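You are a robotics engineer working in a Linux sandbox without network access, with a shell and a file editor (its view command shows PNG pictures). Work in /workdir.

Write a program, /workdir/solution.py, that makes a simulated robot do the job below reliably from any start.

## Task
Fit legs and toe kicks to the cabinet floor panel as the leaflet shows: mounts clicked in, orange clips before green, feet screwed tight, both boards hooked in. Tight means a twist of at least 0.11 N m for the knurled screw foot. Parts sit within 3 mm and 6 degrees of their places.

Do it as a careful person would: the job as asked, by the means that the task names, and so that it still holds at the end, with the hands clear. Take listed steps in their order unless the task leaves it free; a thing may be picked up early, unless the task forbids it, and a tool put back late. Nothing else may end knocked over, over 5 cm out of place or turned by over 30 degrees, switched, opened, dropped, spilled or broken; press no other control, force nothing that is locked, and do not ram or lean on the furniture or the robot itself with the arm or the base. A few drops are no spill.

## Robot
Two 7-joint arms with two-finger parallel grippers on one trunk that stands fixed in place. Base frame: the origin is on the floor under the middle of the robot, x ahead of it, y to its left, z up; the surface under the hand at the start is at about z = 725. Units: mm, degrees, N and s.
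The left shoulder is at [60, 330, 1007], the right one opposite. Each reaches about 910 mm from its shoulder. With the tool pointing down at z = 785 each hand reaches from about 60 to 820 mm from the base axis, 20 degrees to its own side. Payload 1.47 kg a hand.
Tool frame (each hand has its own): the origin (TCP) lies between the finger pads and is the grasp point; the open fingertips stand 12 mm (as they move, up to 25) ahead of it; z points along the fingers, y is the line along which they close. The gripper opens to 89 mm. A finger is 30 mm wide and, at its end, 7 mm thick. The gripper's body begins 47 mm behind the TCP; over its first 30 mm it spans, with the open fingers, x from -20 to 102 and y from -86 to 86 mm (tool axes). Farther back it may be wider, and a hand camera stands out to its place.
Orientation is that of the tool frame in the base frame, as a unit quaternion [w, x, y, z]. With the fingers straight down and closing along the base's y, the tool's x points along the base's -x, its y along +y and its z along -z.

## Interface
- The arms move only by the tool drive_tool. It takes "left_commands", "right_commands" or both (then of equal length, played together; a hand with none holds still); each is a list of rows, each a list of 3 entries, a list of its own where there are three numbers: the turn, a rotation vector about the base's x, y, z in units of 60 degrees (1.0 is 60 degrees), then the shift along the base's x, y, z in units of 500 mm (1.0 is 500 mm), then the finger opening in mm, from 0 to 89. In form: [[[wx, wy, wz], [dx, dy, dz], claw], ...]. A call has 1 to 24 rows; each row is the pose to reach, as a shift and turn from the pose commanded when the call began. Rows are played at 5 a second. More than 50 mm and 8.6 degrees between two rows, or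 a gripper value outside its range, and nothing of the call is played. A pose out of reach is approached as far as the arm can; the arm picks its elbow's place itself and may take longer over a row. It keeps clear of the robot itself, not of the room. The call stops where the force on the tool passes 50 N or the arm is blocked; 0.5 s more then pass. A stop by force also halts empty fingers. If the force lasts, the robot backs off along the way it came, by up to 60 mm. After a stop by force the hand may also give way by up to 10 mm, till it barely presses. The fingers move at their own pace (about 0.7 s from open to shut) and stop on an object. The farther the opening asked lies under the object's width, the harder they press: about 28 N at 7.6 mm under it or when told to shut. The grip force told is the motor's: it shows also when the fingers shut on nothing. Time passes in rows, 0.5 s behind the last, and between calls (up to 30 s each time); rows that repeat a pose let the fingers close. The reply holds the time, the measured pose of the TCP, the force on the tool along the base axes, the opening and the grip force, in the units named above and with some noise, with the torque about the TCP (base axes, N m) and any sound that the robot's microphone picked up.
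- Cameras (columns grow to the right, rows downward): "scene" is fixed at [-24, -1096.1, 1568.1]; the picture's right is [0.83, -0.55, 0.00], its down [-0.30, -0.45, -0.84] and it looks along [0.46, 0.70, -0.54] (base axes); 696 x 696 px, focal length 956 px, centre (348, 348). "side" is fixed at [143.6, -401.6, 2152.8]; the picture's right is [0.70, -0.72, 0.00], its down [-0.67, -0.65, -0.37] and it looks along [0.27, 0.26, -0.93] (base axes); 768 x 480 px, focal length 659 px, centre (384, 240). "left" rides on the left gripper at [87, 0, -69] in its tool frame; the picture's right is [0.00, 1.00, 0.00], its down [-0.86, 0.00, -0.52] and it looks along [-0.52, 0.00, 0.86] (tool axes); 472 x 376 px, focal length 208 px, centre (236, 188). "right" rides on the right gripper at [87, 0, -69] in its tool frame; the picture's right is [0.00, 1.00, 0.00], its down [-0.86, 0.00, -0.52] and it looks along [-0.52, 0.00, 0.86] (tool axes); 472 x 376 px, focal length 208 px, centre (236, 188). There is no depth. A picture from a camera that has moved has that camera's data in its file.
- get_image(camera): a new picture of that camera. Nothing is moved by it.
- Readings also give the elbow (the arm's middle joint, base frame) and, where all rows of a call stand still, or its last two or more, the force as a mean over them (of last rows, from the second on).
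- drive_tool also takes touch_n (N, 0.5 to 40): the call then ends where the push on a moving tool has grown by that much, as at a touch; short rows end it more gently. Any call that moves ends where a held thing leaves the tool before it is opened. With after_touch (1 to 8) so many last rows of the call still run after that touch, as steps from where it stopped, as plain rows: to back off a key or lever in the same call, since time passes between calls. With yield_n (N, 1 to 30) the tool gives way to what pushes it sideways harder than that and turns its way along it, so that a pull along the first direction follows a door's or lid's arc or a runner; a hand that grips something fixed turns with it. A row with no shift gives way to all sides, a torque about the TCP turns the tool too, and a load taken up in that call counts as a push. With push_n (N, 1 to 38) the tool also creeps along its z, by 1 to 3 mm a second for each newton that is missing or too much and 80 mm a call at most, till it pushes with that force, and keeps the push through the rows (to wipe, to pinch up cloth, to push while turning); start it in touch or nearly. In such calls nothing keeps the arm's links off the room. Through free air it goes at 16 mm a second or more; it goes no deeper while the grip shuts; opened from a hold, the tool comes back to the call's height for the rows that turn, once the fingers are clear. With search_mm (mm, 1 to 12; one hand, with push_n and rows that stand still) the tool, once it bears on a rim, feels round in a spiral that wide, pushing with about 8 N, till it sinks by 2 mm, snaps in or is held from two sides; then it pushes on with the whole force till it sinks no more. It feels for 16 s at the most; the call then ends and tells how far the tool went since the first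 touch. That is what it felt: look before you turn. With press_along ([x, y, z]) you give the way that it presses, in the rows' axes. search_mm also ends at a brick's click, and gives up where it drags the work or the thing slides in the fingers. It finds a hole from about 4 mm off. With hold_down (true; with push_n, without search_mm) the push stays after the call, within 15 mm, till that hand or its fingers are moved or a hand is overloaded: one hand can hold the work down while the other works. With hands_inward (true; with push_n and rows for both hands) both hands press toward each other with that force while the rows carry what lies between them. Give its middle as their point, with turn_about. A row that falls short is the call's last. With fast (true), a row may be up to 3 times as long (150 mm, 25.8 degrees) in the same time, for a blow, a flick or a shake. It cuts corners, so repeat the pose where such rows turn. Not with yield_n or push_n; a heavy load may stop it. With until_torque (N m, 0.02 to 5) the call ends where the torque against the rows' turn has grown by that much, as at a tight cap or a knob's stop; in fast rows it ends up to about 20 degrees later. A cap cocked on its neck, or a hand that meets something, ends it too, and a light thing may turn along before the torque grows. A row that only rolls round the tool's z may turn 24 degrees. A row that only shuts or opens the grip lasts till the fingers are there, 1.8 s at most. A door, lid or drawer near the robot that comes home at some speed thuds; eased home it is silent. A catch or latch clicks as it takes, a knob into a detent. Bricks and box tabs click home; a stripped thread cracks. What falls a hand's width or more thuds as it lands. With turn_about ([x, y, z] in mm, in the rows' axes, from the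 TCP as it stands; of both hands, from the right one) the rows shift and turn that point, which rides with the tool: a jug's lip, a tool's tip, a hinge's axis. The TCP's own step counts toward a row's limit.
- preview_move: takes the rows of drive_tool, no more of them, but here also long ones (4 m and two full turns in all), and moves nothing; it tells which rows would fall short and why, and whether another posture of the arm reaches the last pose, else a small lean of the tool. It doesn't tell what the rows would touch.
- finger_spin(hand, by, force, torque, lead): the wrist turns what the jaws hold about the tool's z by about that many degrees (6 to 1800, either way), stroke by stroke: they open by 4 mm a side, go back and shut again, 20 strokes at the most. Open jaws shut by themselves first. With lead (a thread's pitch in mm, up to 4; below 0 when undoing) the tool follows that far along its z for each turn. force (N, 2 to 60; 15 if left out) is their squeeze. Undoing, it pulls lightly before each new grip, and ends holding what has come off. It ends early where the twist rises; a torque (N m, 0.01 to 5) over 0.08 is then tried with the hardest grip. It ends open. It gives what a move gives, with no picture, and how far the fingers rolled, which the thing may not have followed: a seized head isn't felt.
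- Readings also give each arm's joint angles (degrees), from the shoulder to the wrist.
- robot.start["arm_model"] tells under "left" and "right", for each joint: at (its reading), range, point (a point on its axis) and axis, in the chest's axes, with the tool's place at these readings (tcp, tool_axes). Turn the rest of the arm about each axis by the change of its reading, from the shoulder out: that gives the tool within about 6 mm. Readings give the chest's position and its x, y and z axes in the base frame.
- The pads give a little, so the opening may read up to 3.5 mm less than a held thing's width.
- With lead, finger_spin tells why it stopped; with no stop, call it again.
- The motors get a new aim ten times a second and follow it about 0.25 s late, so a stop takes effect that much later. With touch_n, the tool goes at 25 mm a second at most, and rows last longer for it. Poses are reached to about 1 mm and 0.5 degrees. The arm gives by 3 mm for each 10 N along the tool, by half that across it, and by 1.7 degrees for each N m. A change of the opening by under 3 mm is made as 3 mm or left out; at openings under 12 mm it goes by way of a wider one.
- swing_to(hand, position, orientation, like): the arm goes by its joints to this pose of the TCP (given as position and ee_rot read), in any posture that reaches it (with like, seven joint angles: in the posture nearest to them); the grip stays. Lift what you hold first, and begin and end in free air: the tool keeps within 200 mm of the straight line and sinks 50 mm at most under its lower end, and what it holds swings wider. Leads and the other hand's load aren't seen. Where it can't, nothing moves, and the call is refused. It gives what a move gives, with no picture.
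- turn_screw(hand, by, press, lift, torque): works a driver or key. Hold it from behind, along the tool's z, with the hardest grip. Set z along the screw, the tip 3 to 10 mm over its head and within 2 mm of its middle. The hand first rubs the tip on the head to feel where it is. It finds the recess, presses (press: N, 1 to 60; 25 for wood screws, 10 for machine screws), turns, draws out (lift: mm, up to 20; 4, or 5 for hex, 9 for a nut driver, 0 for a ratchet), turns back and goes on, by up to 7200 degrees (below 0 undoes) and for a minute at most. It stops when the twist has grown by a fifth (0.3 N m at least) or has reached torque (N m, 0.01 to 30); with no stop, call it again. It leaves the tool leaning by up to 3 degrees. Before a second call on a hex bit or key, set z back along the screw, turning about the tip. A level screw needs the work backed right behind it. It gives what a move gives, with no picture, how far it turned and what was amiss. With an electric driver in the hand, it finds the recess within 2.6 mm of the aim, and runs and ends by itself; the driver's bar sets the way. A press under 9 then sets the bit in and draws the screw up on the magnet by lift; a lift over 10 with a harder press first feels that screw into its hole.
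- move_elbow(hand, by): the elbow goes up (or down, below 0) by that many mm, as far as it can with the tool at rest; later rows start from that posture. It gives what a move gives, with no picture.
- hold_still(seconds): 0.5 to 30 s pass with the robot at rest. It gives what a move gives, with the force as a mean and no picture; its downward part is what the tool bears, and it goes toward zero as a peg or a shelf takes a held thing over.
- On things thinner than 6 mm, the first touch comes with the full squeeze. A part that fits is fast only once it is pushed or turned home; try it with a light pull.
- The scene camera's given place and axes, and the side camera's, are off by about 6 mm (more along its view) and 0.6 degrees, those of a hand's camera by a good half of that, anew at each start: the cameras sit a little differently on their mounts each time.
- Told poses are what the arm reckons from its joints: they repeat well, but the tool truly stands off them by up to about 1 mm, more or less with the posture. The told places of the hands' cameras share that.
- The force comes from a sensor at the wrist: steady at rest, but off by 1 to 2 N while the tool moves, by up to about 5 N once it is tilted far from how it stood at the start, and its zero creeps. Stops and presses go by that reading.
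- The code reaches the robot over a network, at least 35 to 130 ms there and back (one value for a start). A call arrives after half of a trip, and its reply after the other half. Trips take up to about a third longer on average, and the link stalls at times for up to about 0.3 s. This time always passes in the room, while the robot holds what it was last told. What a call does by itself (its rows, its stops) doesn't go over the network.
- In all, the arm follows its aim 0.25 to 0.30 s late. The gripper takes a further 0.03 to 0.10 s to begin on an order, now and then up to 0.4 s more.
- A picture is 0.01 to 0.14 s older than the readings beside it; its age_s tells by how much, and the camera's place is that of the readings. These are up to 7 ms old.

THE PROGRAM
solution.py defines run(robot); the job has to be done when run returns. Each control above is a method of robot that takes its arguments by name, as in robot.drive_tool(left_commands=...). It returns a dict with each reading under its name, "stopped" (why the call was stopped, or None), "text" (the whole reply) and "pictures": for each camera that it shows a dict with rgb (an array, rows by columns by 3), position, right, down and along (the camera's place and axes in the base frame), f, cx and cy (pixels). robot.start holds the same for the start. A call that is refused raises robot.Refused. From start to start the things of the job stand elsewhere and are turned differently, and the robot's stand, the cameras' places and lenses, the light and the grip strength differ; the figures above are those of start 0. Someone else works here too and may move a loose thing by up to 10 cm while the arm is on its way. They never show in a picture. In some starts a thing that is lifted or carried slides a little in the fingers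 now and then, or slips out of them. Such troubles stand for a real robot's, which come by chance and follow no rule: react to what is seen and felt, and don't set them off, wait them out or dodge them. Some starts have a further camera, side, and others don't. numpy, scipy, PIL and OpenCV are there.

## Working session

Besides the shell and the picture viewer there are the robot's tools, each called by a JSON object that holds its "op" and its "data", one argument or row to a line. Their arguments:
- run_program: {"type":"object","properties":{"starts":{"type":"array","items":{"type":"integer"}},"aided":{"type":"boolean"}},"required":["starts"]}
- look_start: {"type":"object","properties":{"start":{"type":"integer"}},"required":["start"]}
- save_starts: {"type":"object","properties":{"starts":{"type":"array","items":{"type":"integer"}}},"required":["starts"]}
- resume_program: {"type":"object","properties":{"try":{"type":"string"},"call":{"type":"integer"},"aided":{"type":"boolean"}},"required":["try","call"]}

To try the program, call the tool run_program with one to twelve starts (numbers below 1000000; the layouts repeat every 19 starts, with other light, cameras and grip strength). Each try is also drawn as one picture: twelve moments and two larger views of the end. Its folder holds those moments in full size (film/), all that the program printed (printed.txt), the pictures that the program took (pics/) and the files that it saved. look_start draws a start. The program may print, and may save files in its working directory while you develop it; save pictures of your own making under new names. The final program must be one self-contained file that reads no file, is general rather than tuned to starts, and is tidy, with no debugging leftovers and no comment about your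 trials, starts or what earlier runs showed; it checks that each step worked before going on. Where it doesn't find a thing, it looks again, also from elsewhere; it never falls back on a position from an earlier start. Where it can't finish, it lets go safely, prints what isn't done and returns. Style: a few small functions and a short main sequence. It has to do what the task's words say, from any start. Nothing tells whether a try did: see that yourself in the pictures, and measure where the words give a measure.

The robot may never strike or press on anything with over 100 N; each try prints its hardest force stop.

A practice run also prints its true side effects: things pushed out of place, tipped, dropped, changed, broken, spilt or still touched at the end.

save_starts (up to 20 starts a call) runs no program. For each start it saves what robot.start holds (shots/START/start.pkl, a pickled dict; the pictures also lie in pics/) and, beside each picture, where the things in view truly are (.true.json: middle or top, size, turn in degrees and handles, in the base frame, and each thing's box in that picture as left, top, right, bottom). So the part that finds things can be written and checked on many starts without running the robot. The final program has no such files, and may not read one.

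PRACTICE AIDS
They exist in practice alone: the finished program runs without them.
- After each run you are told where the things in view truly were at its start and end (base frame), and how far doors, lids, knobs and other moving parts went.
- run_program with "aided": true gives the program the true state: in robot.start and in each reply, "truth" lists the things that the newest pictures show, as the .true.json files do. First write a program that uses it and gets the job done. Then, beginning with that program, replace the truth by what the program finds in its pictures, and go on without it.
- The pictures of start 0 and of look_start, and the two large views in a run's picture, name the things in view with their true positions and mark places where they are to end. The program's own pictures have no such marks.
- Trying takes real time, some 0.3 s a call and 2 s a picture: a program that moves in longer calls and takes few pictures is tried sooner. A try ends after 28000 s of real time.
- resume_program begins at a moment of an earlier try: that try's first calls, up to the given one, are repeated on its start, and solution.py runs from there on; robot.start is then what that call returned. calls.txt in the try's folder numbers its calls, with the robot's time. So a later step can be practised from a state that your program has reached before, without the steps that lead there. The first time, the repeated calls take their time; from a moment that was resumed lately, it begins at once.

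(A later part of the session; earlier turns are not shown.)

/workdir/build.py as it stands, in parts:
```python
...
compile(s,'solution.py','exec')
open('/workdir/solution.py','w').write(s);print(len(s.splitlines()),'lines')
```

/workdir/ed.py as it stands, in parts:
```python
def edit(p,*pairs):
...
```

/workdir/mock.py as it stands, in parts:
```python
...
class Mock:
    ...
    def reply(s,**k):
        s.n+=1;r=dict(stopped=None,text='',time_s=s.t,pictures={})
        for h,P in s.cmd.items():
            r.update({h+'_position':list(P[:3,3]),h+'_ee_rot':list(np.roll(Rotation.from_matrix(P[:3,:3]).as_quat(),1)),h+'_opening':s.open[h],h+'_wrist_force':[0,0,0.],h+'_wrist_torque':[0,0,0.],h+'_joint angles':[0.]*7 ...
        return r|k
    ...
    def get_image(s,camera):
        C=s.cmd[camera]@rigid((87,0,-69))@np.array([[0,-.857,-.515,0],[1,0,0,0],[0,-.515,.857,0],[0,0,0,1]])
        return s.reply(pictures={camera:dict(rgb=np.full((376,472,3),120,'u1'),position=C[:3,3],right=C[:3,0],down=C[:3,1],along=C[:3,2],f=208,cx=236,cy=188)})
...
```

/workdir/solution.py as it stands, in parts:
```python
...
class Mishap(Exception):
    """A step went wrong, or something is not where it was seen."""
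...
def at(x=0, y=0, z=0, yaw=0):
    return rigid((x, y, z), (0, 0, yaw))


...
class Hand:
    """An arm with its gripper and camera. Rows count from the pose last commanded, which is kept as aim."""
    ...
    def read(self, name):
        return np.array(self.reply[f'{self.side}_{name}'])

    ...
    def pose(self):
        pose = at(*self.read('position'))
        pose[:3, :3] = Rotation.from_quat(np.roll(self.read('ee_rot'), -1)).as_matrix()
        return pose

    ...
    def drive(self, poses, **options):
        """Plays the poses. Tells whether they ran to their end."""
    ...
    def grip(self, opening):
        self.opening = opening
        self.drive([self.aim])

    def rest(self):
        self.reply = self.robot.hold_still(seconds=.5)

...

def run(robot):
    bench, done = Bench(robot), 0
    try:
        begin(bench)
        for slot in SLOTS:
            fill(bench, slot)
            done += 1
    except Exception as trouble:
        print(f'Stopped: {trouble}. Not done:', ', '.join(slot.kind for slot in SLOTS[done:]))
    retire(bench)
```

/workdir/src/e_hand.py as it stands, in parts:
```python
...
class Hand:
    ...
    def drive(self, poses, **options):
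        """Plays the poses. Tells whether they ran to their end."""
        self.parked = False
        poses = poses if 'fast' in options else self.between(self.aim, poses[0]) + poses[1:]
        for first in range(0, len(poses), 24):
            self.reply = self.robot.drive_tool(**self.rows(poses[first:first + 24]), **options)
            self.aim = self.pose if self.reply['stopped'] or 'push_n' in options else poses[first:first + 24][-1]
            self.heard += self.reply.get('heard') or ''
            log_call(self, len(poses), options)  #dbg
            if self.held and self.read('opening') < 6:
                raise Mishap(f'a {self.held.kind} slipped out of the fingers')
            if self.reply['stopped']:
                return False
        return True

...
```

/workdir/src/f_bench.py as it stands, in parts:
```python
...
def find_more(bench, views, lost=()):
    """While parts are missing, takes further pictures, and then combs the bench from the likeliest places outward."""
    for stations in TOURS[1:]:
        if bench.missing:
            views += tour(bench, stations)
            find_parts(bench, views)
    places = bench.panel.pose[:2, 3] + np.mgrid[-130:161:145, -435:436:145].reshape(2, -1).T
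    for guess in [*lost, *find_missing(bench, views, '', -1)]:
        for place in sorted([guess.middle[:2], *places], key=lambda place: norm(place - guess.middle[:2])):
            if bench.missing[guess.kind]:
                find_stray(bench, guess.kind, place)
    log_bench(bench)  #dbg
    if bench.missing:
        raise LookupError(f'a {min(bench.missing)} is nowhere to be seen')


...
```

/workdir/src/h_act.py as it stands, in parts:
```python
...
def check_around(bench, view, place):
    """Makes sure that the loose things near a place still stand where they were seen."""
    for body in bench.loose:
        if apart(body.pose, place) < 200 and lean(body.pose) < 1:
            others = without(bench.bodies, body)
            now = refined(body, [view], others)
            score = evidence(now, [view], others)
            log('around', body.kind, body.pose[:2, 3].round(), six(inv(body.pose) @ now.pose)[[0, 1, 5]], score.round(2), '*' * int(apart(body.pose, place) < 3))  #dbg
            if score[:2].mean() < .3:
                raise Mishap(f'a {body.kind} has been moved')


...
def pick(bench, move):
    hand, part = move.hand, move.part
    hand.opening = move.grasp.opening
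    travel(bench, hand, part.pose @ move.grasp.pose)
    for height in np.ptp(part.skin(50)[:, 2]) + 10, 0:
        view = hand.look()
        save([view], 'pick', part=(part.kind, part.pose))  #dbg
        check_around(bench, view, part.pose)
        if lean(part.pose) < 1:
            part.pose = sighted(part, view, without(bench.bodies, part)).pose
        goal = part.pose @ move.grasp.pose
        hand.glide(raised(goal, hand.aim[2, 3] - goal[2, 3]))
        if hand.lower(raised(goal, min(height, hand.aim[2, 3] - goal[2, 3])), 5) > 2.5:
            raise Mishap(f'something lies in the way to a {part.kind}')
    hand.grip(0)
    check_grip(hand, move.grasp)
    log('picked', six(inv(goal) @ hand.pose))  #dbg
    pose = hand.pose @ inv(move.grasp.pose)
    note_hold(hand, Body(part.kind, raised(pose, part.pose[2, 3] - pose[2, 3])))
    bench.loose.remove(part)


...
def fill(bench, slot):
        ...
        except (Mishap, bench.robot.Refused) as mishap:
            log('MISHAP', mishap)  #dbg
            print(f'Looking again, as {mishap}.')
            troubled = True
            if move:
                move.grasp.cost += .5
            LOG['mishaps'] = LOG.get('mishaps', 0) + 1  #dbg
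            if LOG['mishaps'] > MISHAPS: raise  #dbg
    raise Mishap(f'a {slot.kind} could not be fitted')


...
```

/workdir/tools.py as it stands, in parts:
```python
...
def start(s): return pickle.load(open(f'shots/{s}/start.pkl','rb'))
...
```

```bash
cd /workdir && grep -l "STROKE" runs/*/printed.txt | tail -5; ls runs/024_start* -d | head -2; ls $(ls -d runs/024_start* | head -1); grep -n "def log" -A6 src/z_debug.py | head -24 | cut -c1-200
```

```text
runs/024_start104
runs/024_start105
after0108.pkl
after0141.pkl
after0169.pkl
after0220.pkl
after0252.pkl
after0284.pkl
after0316.pkl
after0436.pkl
after0469.pkl
after0503.pkl
after0534.pkl
after0565.pkl
after0595.pkl
after0712.pkl
after0809.pkl
after0923.pkl
after1021.pkl
after1053.pkl
calls.txt
film
film.png
held0096.pkl
held0100.pkl
held0125.pkl
held0128.pkl
held0133.pkl
held0158.pkl
held0161.pkl
held0186.pkl
held0209.pkl
held0212.pkl
held0239.pkl
held0242.pkl
held0245.pkl
held0271.pkl
held0274.pkl
held0277.pkl
held0301.pkl
held0304.pkl
held0309.pkl
held0333.pkl
held0405.pkl
held0426.pkl
held0429.pkl
held0455.pkl
held0458.pkl
held0461.pkl
held0486.pkl
held0489.pkl
held0492.pkl
held0495.pkl
held0520.pkl
held0523.pkl
held0526.pkl
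held0551.pkl
held0554.pkl
held0557.pkl
held0582.pkl
held0585.pkl
held0588.pkl
held0699.pkl
held0702.pkl
held0705.pkl
held0796.pkl
held0799.pkl
held0802.pkl
held0889.pkl
held0910.pkl
held0913.pkl
held0916.pkl
held1005.pkl
held1008.pkl
held1011.pkl
held1015.pkl
held1040.pkl
held1043.pkl
held1047.pkl
hold0092.pkl
hold0121.pkl
hold0154.pkl
hold0182.pkl
hold0205.pkl
hold0235.pkl
hold0267.pkl
hold0297.pkl
hold0329.pkl
hold0401.pkl
hold0422.pkl
hold0451.pkl
hold0482.pkl
hold0516.pkl
hold0547.pkl
hold0578.pkl
hold0695.pkl
hold0792.pkl
hold0885.pkl
hold0906.pkl
hold1001.pkl
hold1036.pkl
log.txt
pick0083.pkl
pick0087.pkl
pick0112.pkl
pick0116.pkl
pick0145.pkl
pick0149.pkl
pick0173.pkl
pick0177.pkl
pick0196.pkl
pick0200.pkl
pick0226.pkl
pick0230.pkl
pick0258.pkl
pick0262.pkl
pick0288.pkl
pick0292.pkl
pick0320.pkl
pick0324.pkl
pick0392.pkl
pick0396.pkl
pick0413.pkl
pick0417.pkl
pick0442.pkl
pick0446.pkl
pick0473.pkl
pick0477.pkl
pick0507.pkl
pick0511.pkl
pick0538.pkl
pick0542.pkl
pick0569.pkl
pick0573.pkl
pick0686.pkl
pick0690.pkl
pick0783.pkl
pick0787.pkl
pick0876.pkl
pick0880.pkl
pick0897.pkl
pick0901.pkl
pick0992.pkl
pick0996.pkl
pick1027.pkl
pick1031.pkl
pics
printed.txt
resurveyall0387.pkl
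solution.py
state0079.pkl
state0108.pkl
state0141.pkl
state0169.pkl
state0220.pkl
state0252.pkl
state0284.pkl
state0316.pkl
state0387.pkl
state0436.pkl
state0469.pkl
state0503.pkl
state0534.pkl
state0565.pkl
state0595.pkl
state0682.pkl
state0712.pkl
state0777.pkl
state0809.pkl
state0872.pkl
state0923.pkl
state0986.pkl
state1021.pkl
state1053.pkl
survey0079.pkl
9:def log(*words):
10-    if LOG['file'] is None:
11-        LOG['file'] = open('log.txt', 'w')
12-    print(f"{LOG['n']:4d} {LOG['t']:6.1f}", *words, file=LOG['file'], flush=True)
13-
14-
15-def brief(pose):
--
23:def log_call(hand, count, options):
24-    r = hand.reply
25-    log('   .', hand.side[0], count, options or '', hand.read('position'), 'F', hand.read('wrist_force'), 'T', hand.read('wrist_torque'), 'o', hand.read('opening'),
26-        'q', hand.read('joint angles').round().astype(int), (r['stopped'] or '')[:60], r.get('heard') or '', *[k for k in r if 'reach' in k])
27-
28-
29:def log_bench(bench):
30-    for b in bench.bodies:
31-        log('body', b.kind, brief(b.pose), b.middle.round())
32-    save_state(bench)
33-
34-
35-def save_state(bench):
```

```bash
cd /workdir && grep -h "until_torque': 0.17" runs/024_start104/log.txt | grep -v "\]  *$" | head -4 | cut -c1-240; python3 - <<'E'
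import glob,re,numpy as np
feet=[]
for f in sorted(glob.glob('runs/02[0-7]_*/log.txt')):
    cur=[]
    for l in open(f):
        if "until_torque': 0.17" in l and 'torque' in l.split(' q [')[-1]:
            cur.append(abs(float(re.search(r' T \[([^\]]*)\]',l).group(1).split()[2])))
        elif ' MOVE ' in l and cur:
            feet.append(cur);cur=[]
    if cur: feet.append(cur)
mx=np.array([max(c[-2:]) for c in feet])
print(len(feet),'feet; twist read at the last two stops (max):',np.percentile(mx,[0,1,5,50,95,100]).round(3))
E
```

```text
 675  989.1    . r 20 {'until_torque': 0.17} [709.3 -11.8 867.6] F [0.5 0.5 0. ] T [-0.01  0.    0.03] o 48.4 q [ -2  52  39  72 -23  49 -30] stopped in row 15 (right hand): the torque grew by the amoun 
 679  995.4    . r 20 {'until_torque': 0.17} [709.3 -12.5 868.2] F [1.  0.8 0.4] T [0.03 0.05 0.15] o 48.8 q [ -2  58  44  63 -22  58 -50] stopped in row 6 (right hand): the torque grew by the amount 
 770 1189.5    . l 20 {'until_torque': 0.17} [569.6  -9.7 864.1] F [ 0.   0.3 -0.7] T [-0.04  0.04  0.07] o 48.8 q [ 14  36  26  88 -17  60  98] stopped in row 17 (left hand): the torque grew by the amount 
 774 1194.4    . l 20 {'until_torque': 0.17} [569.8  -9.8 864.4] F [0.2 0.7 0.2] T [-0.06  0.04  0.04] o 48.8 q [ 18  35  20  88 -13  60 124] stopped in row 4 (left hand): the torque grew by the amount  
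109 feet; twist read at the last two stops (max): [0.    0.001 0.01  0.02  0.066 0.15 ]
```

```bash
cd /workdir && python3 - <<'E'
import re
L=[l.split() for l in open('runs/033_start141/calls.txt')]
ab={'drive_tool':'d','swing_to':'S','preview_move':'p','hold_still':'h','get_image':'G'}
s=''.join(ab.get(l[3],'?') for l in L)
for m in re.finditer(r'd{20,}',s):
    print(L[m.start()][0],L[m.end()-1][0],[ (l[0],l[1]) for l in L[m.end()-6:m.end()+1]],s[m.end():m.end()+8])
E
python3 - <<'E'
src=open('/workdir/final_033.py').read()
src=src[:src.index('def run(robot):')]
src+='''
def run(robot):
    hands=[Hand.__new__(Hand) for _ in range(2)]
    for h,side in zip(hands,('left','right')):
        h.robot,h.side,h.reply=robot,side,robot.start
        h.shoulder=np.array([60,330 if side=='left' else -330,1007.])
        h.aim,h.opening,h.parked,h.heard,h.held=h.pose,57,False,'',None
    hand=min(hands,key=lambda h:h.pose[2,3])
    print(hand.side,hand.pose[:3,3],hand.read('opening'))
    axis=at(661,40,0)
    def feet():
        r=robot.get_image(camera=hand.side)
        t=r.get('truth') or []
        t=t if isinstance(t,list) else [t]
        return [x for x in t if 'foot' in str(x) and '839' in str(x)]
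    def twist():
        hand.rest()
        r=hand.pose[:3,3]-axis[:3,3]
        return hand.read('wrist_torque')[2]+np.cross(r/1000,hand.read('mean force'))[2]
    print('before',feet())
    zero=np.mean([twist() for _ in range(4)])
    base=hand.aim
    for top in (.06,.115,.15,.2,.28):
        hand.grip(0)
        for a in np.arange(1,40)*.75:
            hand.drive([axis@at(yaw=-a)@inv(axis)@base])
            t=np.mean([twist() for _ in range(2)])-zero
            print('  hand turned',a,'twist',round(t,3))
            if abs(t)>top: break
        hand.grip(57)
        hand.drive([base])
        print('after',top,feet())
'''
open('/workdir/solution.py','w').write(src)
E
```

```text
538 597 [('592', '909.5'), ('593', '910.6'), ('594', '911.6'), ('595', '912.5'), ('596', '913.6'), ('597', '921.9'), ('598', '923.2')] SpdhGddh
635 694 [('689', '1116.1'), ('690', '1117.2'), ('691', '1118.2'), ('692', '1119.0'), ('693', '1120.1'), ('694', '1125.7'), ('695', '1126.6')] SpdhGddh
730 788 [('783', '1316.5'), ('784', '1318.1'), ('785', '1319.3'), ('786', '1320.4'), ('787', '1321.2'), ('788', '1322.2'), ('789', '1324.4')] pdhGddhG
825 883 [('878', '1521.9'), ('879', '1523.7'), ('880', '1524.9'), ('881', '1525.9'), ('882', '1526.7'), ('883', '1527.7'), ('884', '1528.1')] pddhGddh
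```

{"op": "resume_program", "data": {
  "try": "033_start141",
  "call": 595,
  "aided": true
}}

```text
start 141: the program ran to its end; ended at 983 s after 73 calls; force stops 0; side effects: none; picture: runs/036_start141/film.png
truly, at the start (base frame, mm): square cabinet leg middle [748.0, 163.0, 772.0], turned -24.0 degrees; square cabinet leg middle [764.0, 281.0, 772.0], turned 135.0 degrees; square cabinet leg middle [760.0, -39.0, 772.0], turned -175.0 degrees; square cabinet leg middle [759.0, 222.0, 772.0], turned 39.0 degrees; orange kick clip middle [633.0, -259.0, 732.0], turned -114.0 degrees; orange kick clip middle [447.0, -384.0, 732.0], turned -174.0 degrees; green kick clip middle [702.0, -405.0, 732.0], turned -114.0 degrees; green kick clip middle [737.0, -265.0, 732.0], turned 21.0 degrees; long toe kick middle [550.0, 365.0, 779.0], turned 175.0 degrees; short toe kick middle [650.0, -513.0, 775.0], turned 22.0 degrees; black leg mount middle [486.0, 171.0, 740.0], turned -20.0 degrees; knurled screw foot middle [542.0, -318.0, 743.0], turned -101.0 degrees; black leg mount middle [513.0, 268.0, 740.0], turned -85.0 degrees; knurled screw foot middle [438.0, -295.0, 743.0], turned -13.0 degrees; black leg mount middle [600.0, 155.0, 740.0], turned 108.0 degrees; knurled screw foot middle [414.0, -179.0, 743.0], turned -115.0 degrees
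truly, at the end (base frame, mm): square cabinet leg middle [522.0, 40.0, 793.0], turned 0.0 degrees; square cabinet leg middle [522.0, -140.0, 793.0], turned 0.0 degrees; square cabinet leg middle [662.0, -140.0, 793.0], turned -180.0 degrees; square cabinet leg middle [661.0, 40.0, 793.0], turned -2.0 degrees; orange kick clip middle [509.0, 40.0, 774.0], turned -90.0 degrees; orange kick clip middle [510.0, -140.0, 774.0], turned -90.0 degrees; green kick clip middle [522.0, -153.0, 788.0], turned 0.0 degrees; green kick clip middle [662.0, -152.0, 774.0], turned 0.0 degrees; long toe kick middle [550.0, 365.0, 779.0], turned 175.0 degrees; short toe kick middle [650.0, -513.0, 775.0], turned 22.0 degrees; black leg mount middle [661.0, -140.0, 752.0], turned -90.0 degrees; knurled screw foot middle [542.0, -318.0, 743.0], turned -101.0 degrees; black leg mount middle [521.0, -140.0, 752.0], turned -180.0 degrees; knurled screw foot middle [438.0, -295.0, 743.0], turned -13.0 degrees; black leg mount middle [661.0, 40.0, 752.0], turned 90.0 degrees; knurled screw foot middle [661.0, 40.0, 839.0], turned -87.0 degrees
left [662.1  41.  862.7] 57.2
before [{'name': 'knurled screw foot', 'centre': [662.0, 41.0, 839.0], 'size': [49.0, 49.0, 37.0], 'yaw': -80.0, 'tilt': 0, 'foot_top_z': [820.0, 857.0]}]
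  hand turned 0.75 twist 0.005
  hand turned 1.5 twist 0.08
after 0.06 [{'name': 'knurled screw foot', 'centre': [661.0, 40.0, 839.0], 'size': [49.0, 49.0, 37.0], 'yaw': -81.0, 'tilt': 0, 'foot_top_z': [820.0, 857.0]}]
  hand turned 0.75 twist 0.11
  hand turned 1.5 twist 0.185
after 0.115 [{'name': 'knurled screw foot', 'centre': [661.0, 40.0, 839.0], 'size': [49.0, 49.0, 37.0], 'yaw': -82.0, 'tilt': 0, 'foot_top_z': [820.0, 857.0]}]
  hand turned 0.75 twist 0.165
after 0.15 [{'name': 'knurled screw foot', 'centre': [661.0, 40.0, 839.0], 'size': [49.0, 49.0, 37.0], 'yaw': -82.0, 'tilt': 0, 'foot_top_z': [820.0, 857.0]}]
  hand turned 0.75 twist 0.1
  hand turned 1.5 twist 0.19
  hand turned 2.25 twist 0.21
after 0.2 [{'name': 'knurled screw foot', 'centre': [661.0, 40.0, 839.0], 'size': [49.0, 49.0, 37.0], 'yaw': -83.0, 'tilt': 0, 'foot_top_z': [820.0, 857.0]}]
  hand turned 0.75 twist 0.1
  hand turned 1.5 twist 0.185
  hand turned 2.25 twist 0.2
  hand turned 3.0 twist 0.2
  hand turned 3.75 twist 0.19
  hand turned 4.5 twist 0.195
  hand turned 5.25 twist 0.25
  hand turned 6.0 twist 0.475
after 0.28 [{'name': 'knurled screw foot', 'centre': [661.0, 40.0, 839.0], 'size': [49.0, 49.0, 37.0], 'yaw': -87.0, 'tilt': 0, 'foot_top_z': [820.0, 857.0]}]
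```

```bash
cd /workdir && cp final_033.py solution.py && ls runs | tail -1
```

```text
036_start141
```

```bash
cd /workdir && cat > /tmp/e.py <<'E'
from ed import edit
edit('src/e_hand.py',
 ("""            if self.held and self.read('opening') < 6:
                raise Mishap(f'a {self.held.kind} slipped out of the fingers')""",
  """            if self.held and (self.read('opening') < 6 or 'left the tool' in str(self.reply['stopped'])):
                raise Mishap(f'the {self.held.kind} slipped out of the fingers')"""))
edit('src/f_bench.py',("f'a {min(bench.missing)} is nowhere","f'one {min(bench.missing)} is nowhere"))
edit('src/h_act.py',("f'a {body.kind} has been moved'","f'one {body.kind} has been moved'"),
 ("in the way to a {part.kind}","in the way to the {part.kind}"),
 ("f'a {slot.kind} could not be fitted'","f'one {slot.kind} could not be fitted'"))
E
PYTHONPATH=. python3 /tmp/e.py && python3 build.py final && diff final_033.py solution.py; cp solution.py final_037.py; python3 -m pyflakes solution.py 2>&1 | head; awk 'length>120' solution.py | wc -l; grep -n "open(\|pickle\|truth\|#dbg\|log(" solution.py
```

```text
1610 lines
703,704c703,704
<             if self.held and self.read('opening') < 6:
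<                 raise Mishap(f'a {self.held.kind} slipped out of the fingers')
---
>             if self.held and (self.read('opening') < 6 or 'left the tool' in str(self.reply['stopped'])):
>                 raise Mishap(f'the {self.held.kind} slipped out of the fingers')
897c897
<         raise LookupError(f'a {min(bench.missing)} is nowhere to be seen')
---
>         raise LookupError(f'one {min(bench.missing)} is nowhere to be seen')
1300c1300
<                 raise Mishap(f'a {body.kind} has been moved')
---
>                 raise Mishap(f'one {body.kind} has been moved')
1381c1381
<             raise Mishap(f'something lies in the way to a {part.kind}')
---
>             raise Mishap(f'something lies in the way to the {part.kind}')
1589c1589
<     raise Mishap(f'a {slot.kind} could not be fitted')
---
>     raise Mishap(f'one {slot.kind} could not be fitted')
python3.13: No module named pyflakes
0
323:        return np.log(np.median(light / light[:, 1:2], 0) / [1.06, 1, .92])
327:        red, green, blue = np.moveaxis(np.log(light / self.grey) - self.hand.cast * (1 - .8 * light[..., 1:2]), -1, 0)
```

```bash
cd /workdir && grep -h -A1 "left the tool" runs/*/log.txt | grep -v "^--" | sed -E 's/\[[^]]*\]//g' | cut -c1-170 | paste - - | awk '{$1=$1};1' | cut -c1-230 | head -50; grep -h "left the tool" runs/*/log.txt | wc -l
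```

```text
377 641.3 . l 11 F T o 0.0 q stopped in row 10 (left hand): the held thing left the tool; thud 377 641.3 MISHAP the left hand was held up
269 402.0 . l 18 F T o 0.0 q stopped in row 18 (left hand): the held thing left the tool; thud 269 402.0 MISHAP the left hand was held up
104 184.8 . r 20 F T o 4.4 q stopped in row 20 (right hand): the held thing left the tool thud 104 184.8 MISHAP the right hand was held up
110 172.8 . r 7 F T o 0.0 q stopped in row 7 (right hand): the held thing left the tool; 110 172.8 MISHAP the right hand was held up
552 803.1 . r 4 F T o 0.0 q stopped in row 3 (right hand): the held thing left the tool; thud 552 803.1 MISHAP the right hand was held up
162 274.4 . l 22 F T o 0.0 q stopped in row 20 (left hand): the held thing left the tool; thud 162 274.4 MISHAP the left hand was held up
78 137.1 . r 21 {'touch_n': 5} F T o 0.0 q stopped in row 16 (right hand): the held thing left the tool 79 137.9 . r 1 F T o 0.0 q
221 350.3 . r 7 F T o 0.0 q stopped in row 5 (right hand): the held thing left the tool; 221 350.3 MISHAP the right hand was held up
279 443.6 . r 7 F T o 0.0 q stopped in row 5 (right hand): the held thing left the tool; 279 443.6 MISHAP the right hand was held up
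271 394.8 . l 10 F T o 0.0 q stopped in row 1 (left hand): the held thing left the tool; 271 394.8 MISHAP a leg slipped out of the fingers
177 269.8 . l 11 F T o 0.0 q stopped in row 9 (left hand): the held thing left the tool; 177 269.8 MISHAP a long board slipped out of the fingers
334 462.5 . l 14 F T o 0.0 q stopped in row 3 (left hand): the held thing left the tool; thud 334 462.5 MISHAP a leg slipped out of the fingers
179 252.5 . l 7 F T o 0.0 q stopped in row 5 (left hand): the held thing left the tool; 179 252.5 MISHAP a mount slipped out of the fingers
784 1234.2 . l 6 F T o 0.0 q stopped in row 6 (left hand): the held thing left the tool; 784 1234.2 MISHAP a orange clip slipped out of the fingers
14
```

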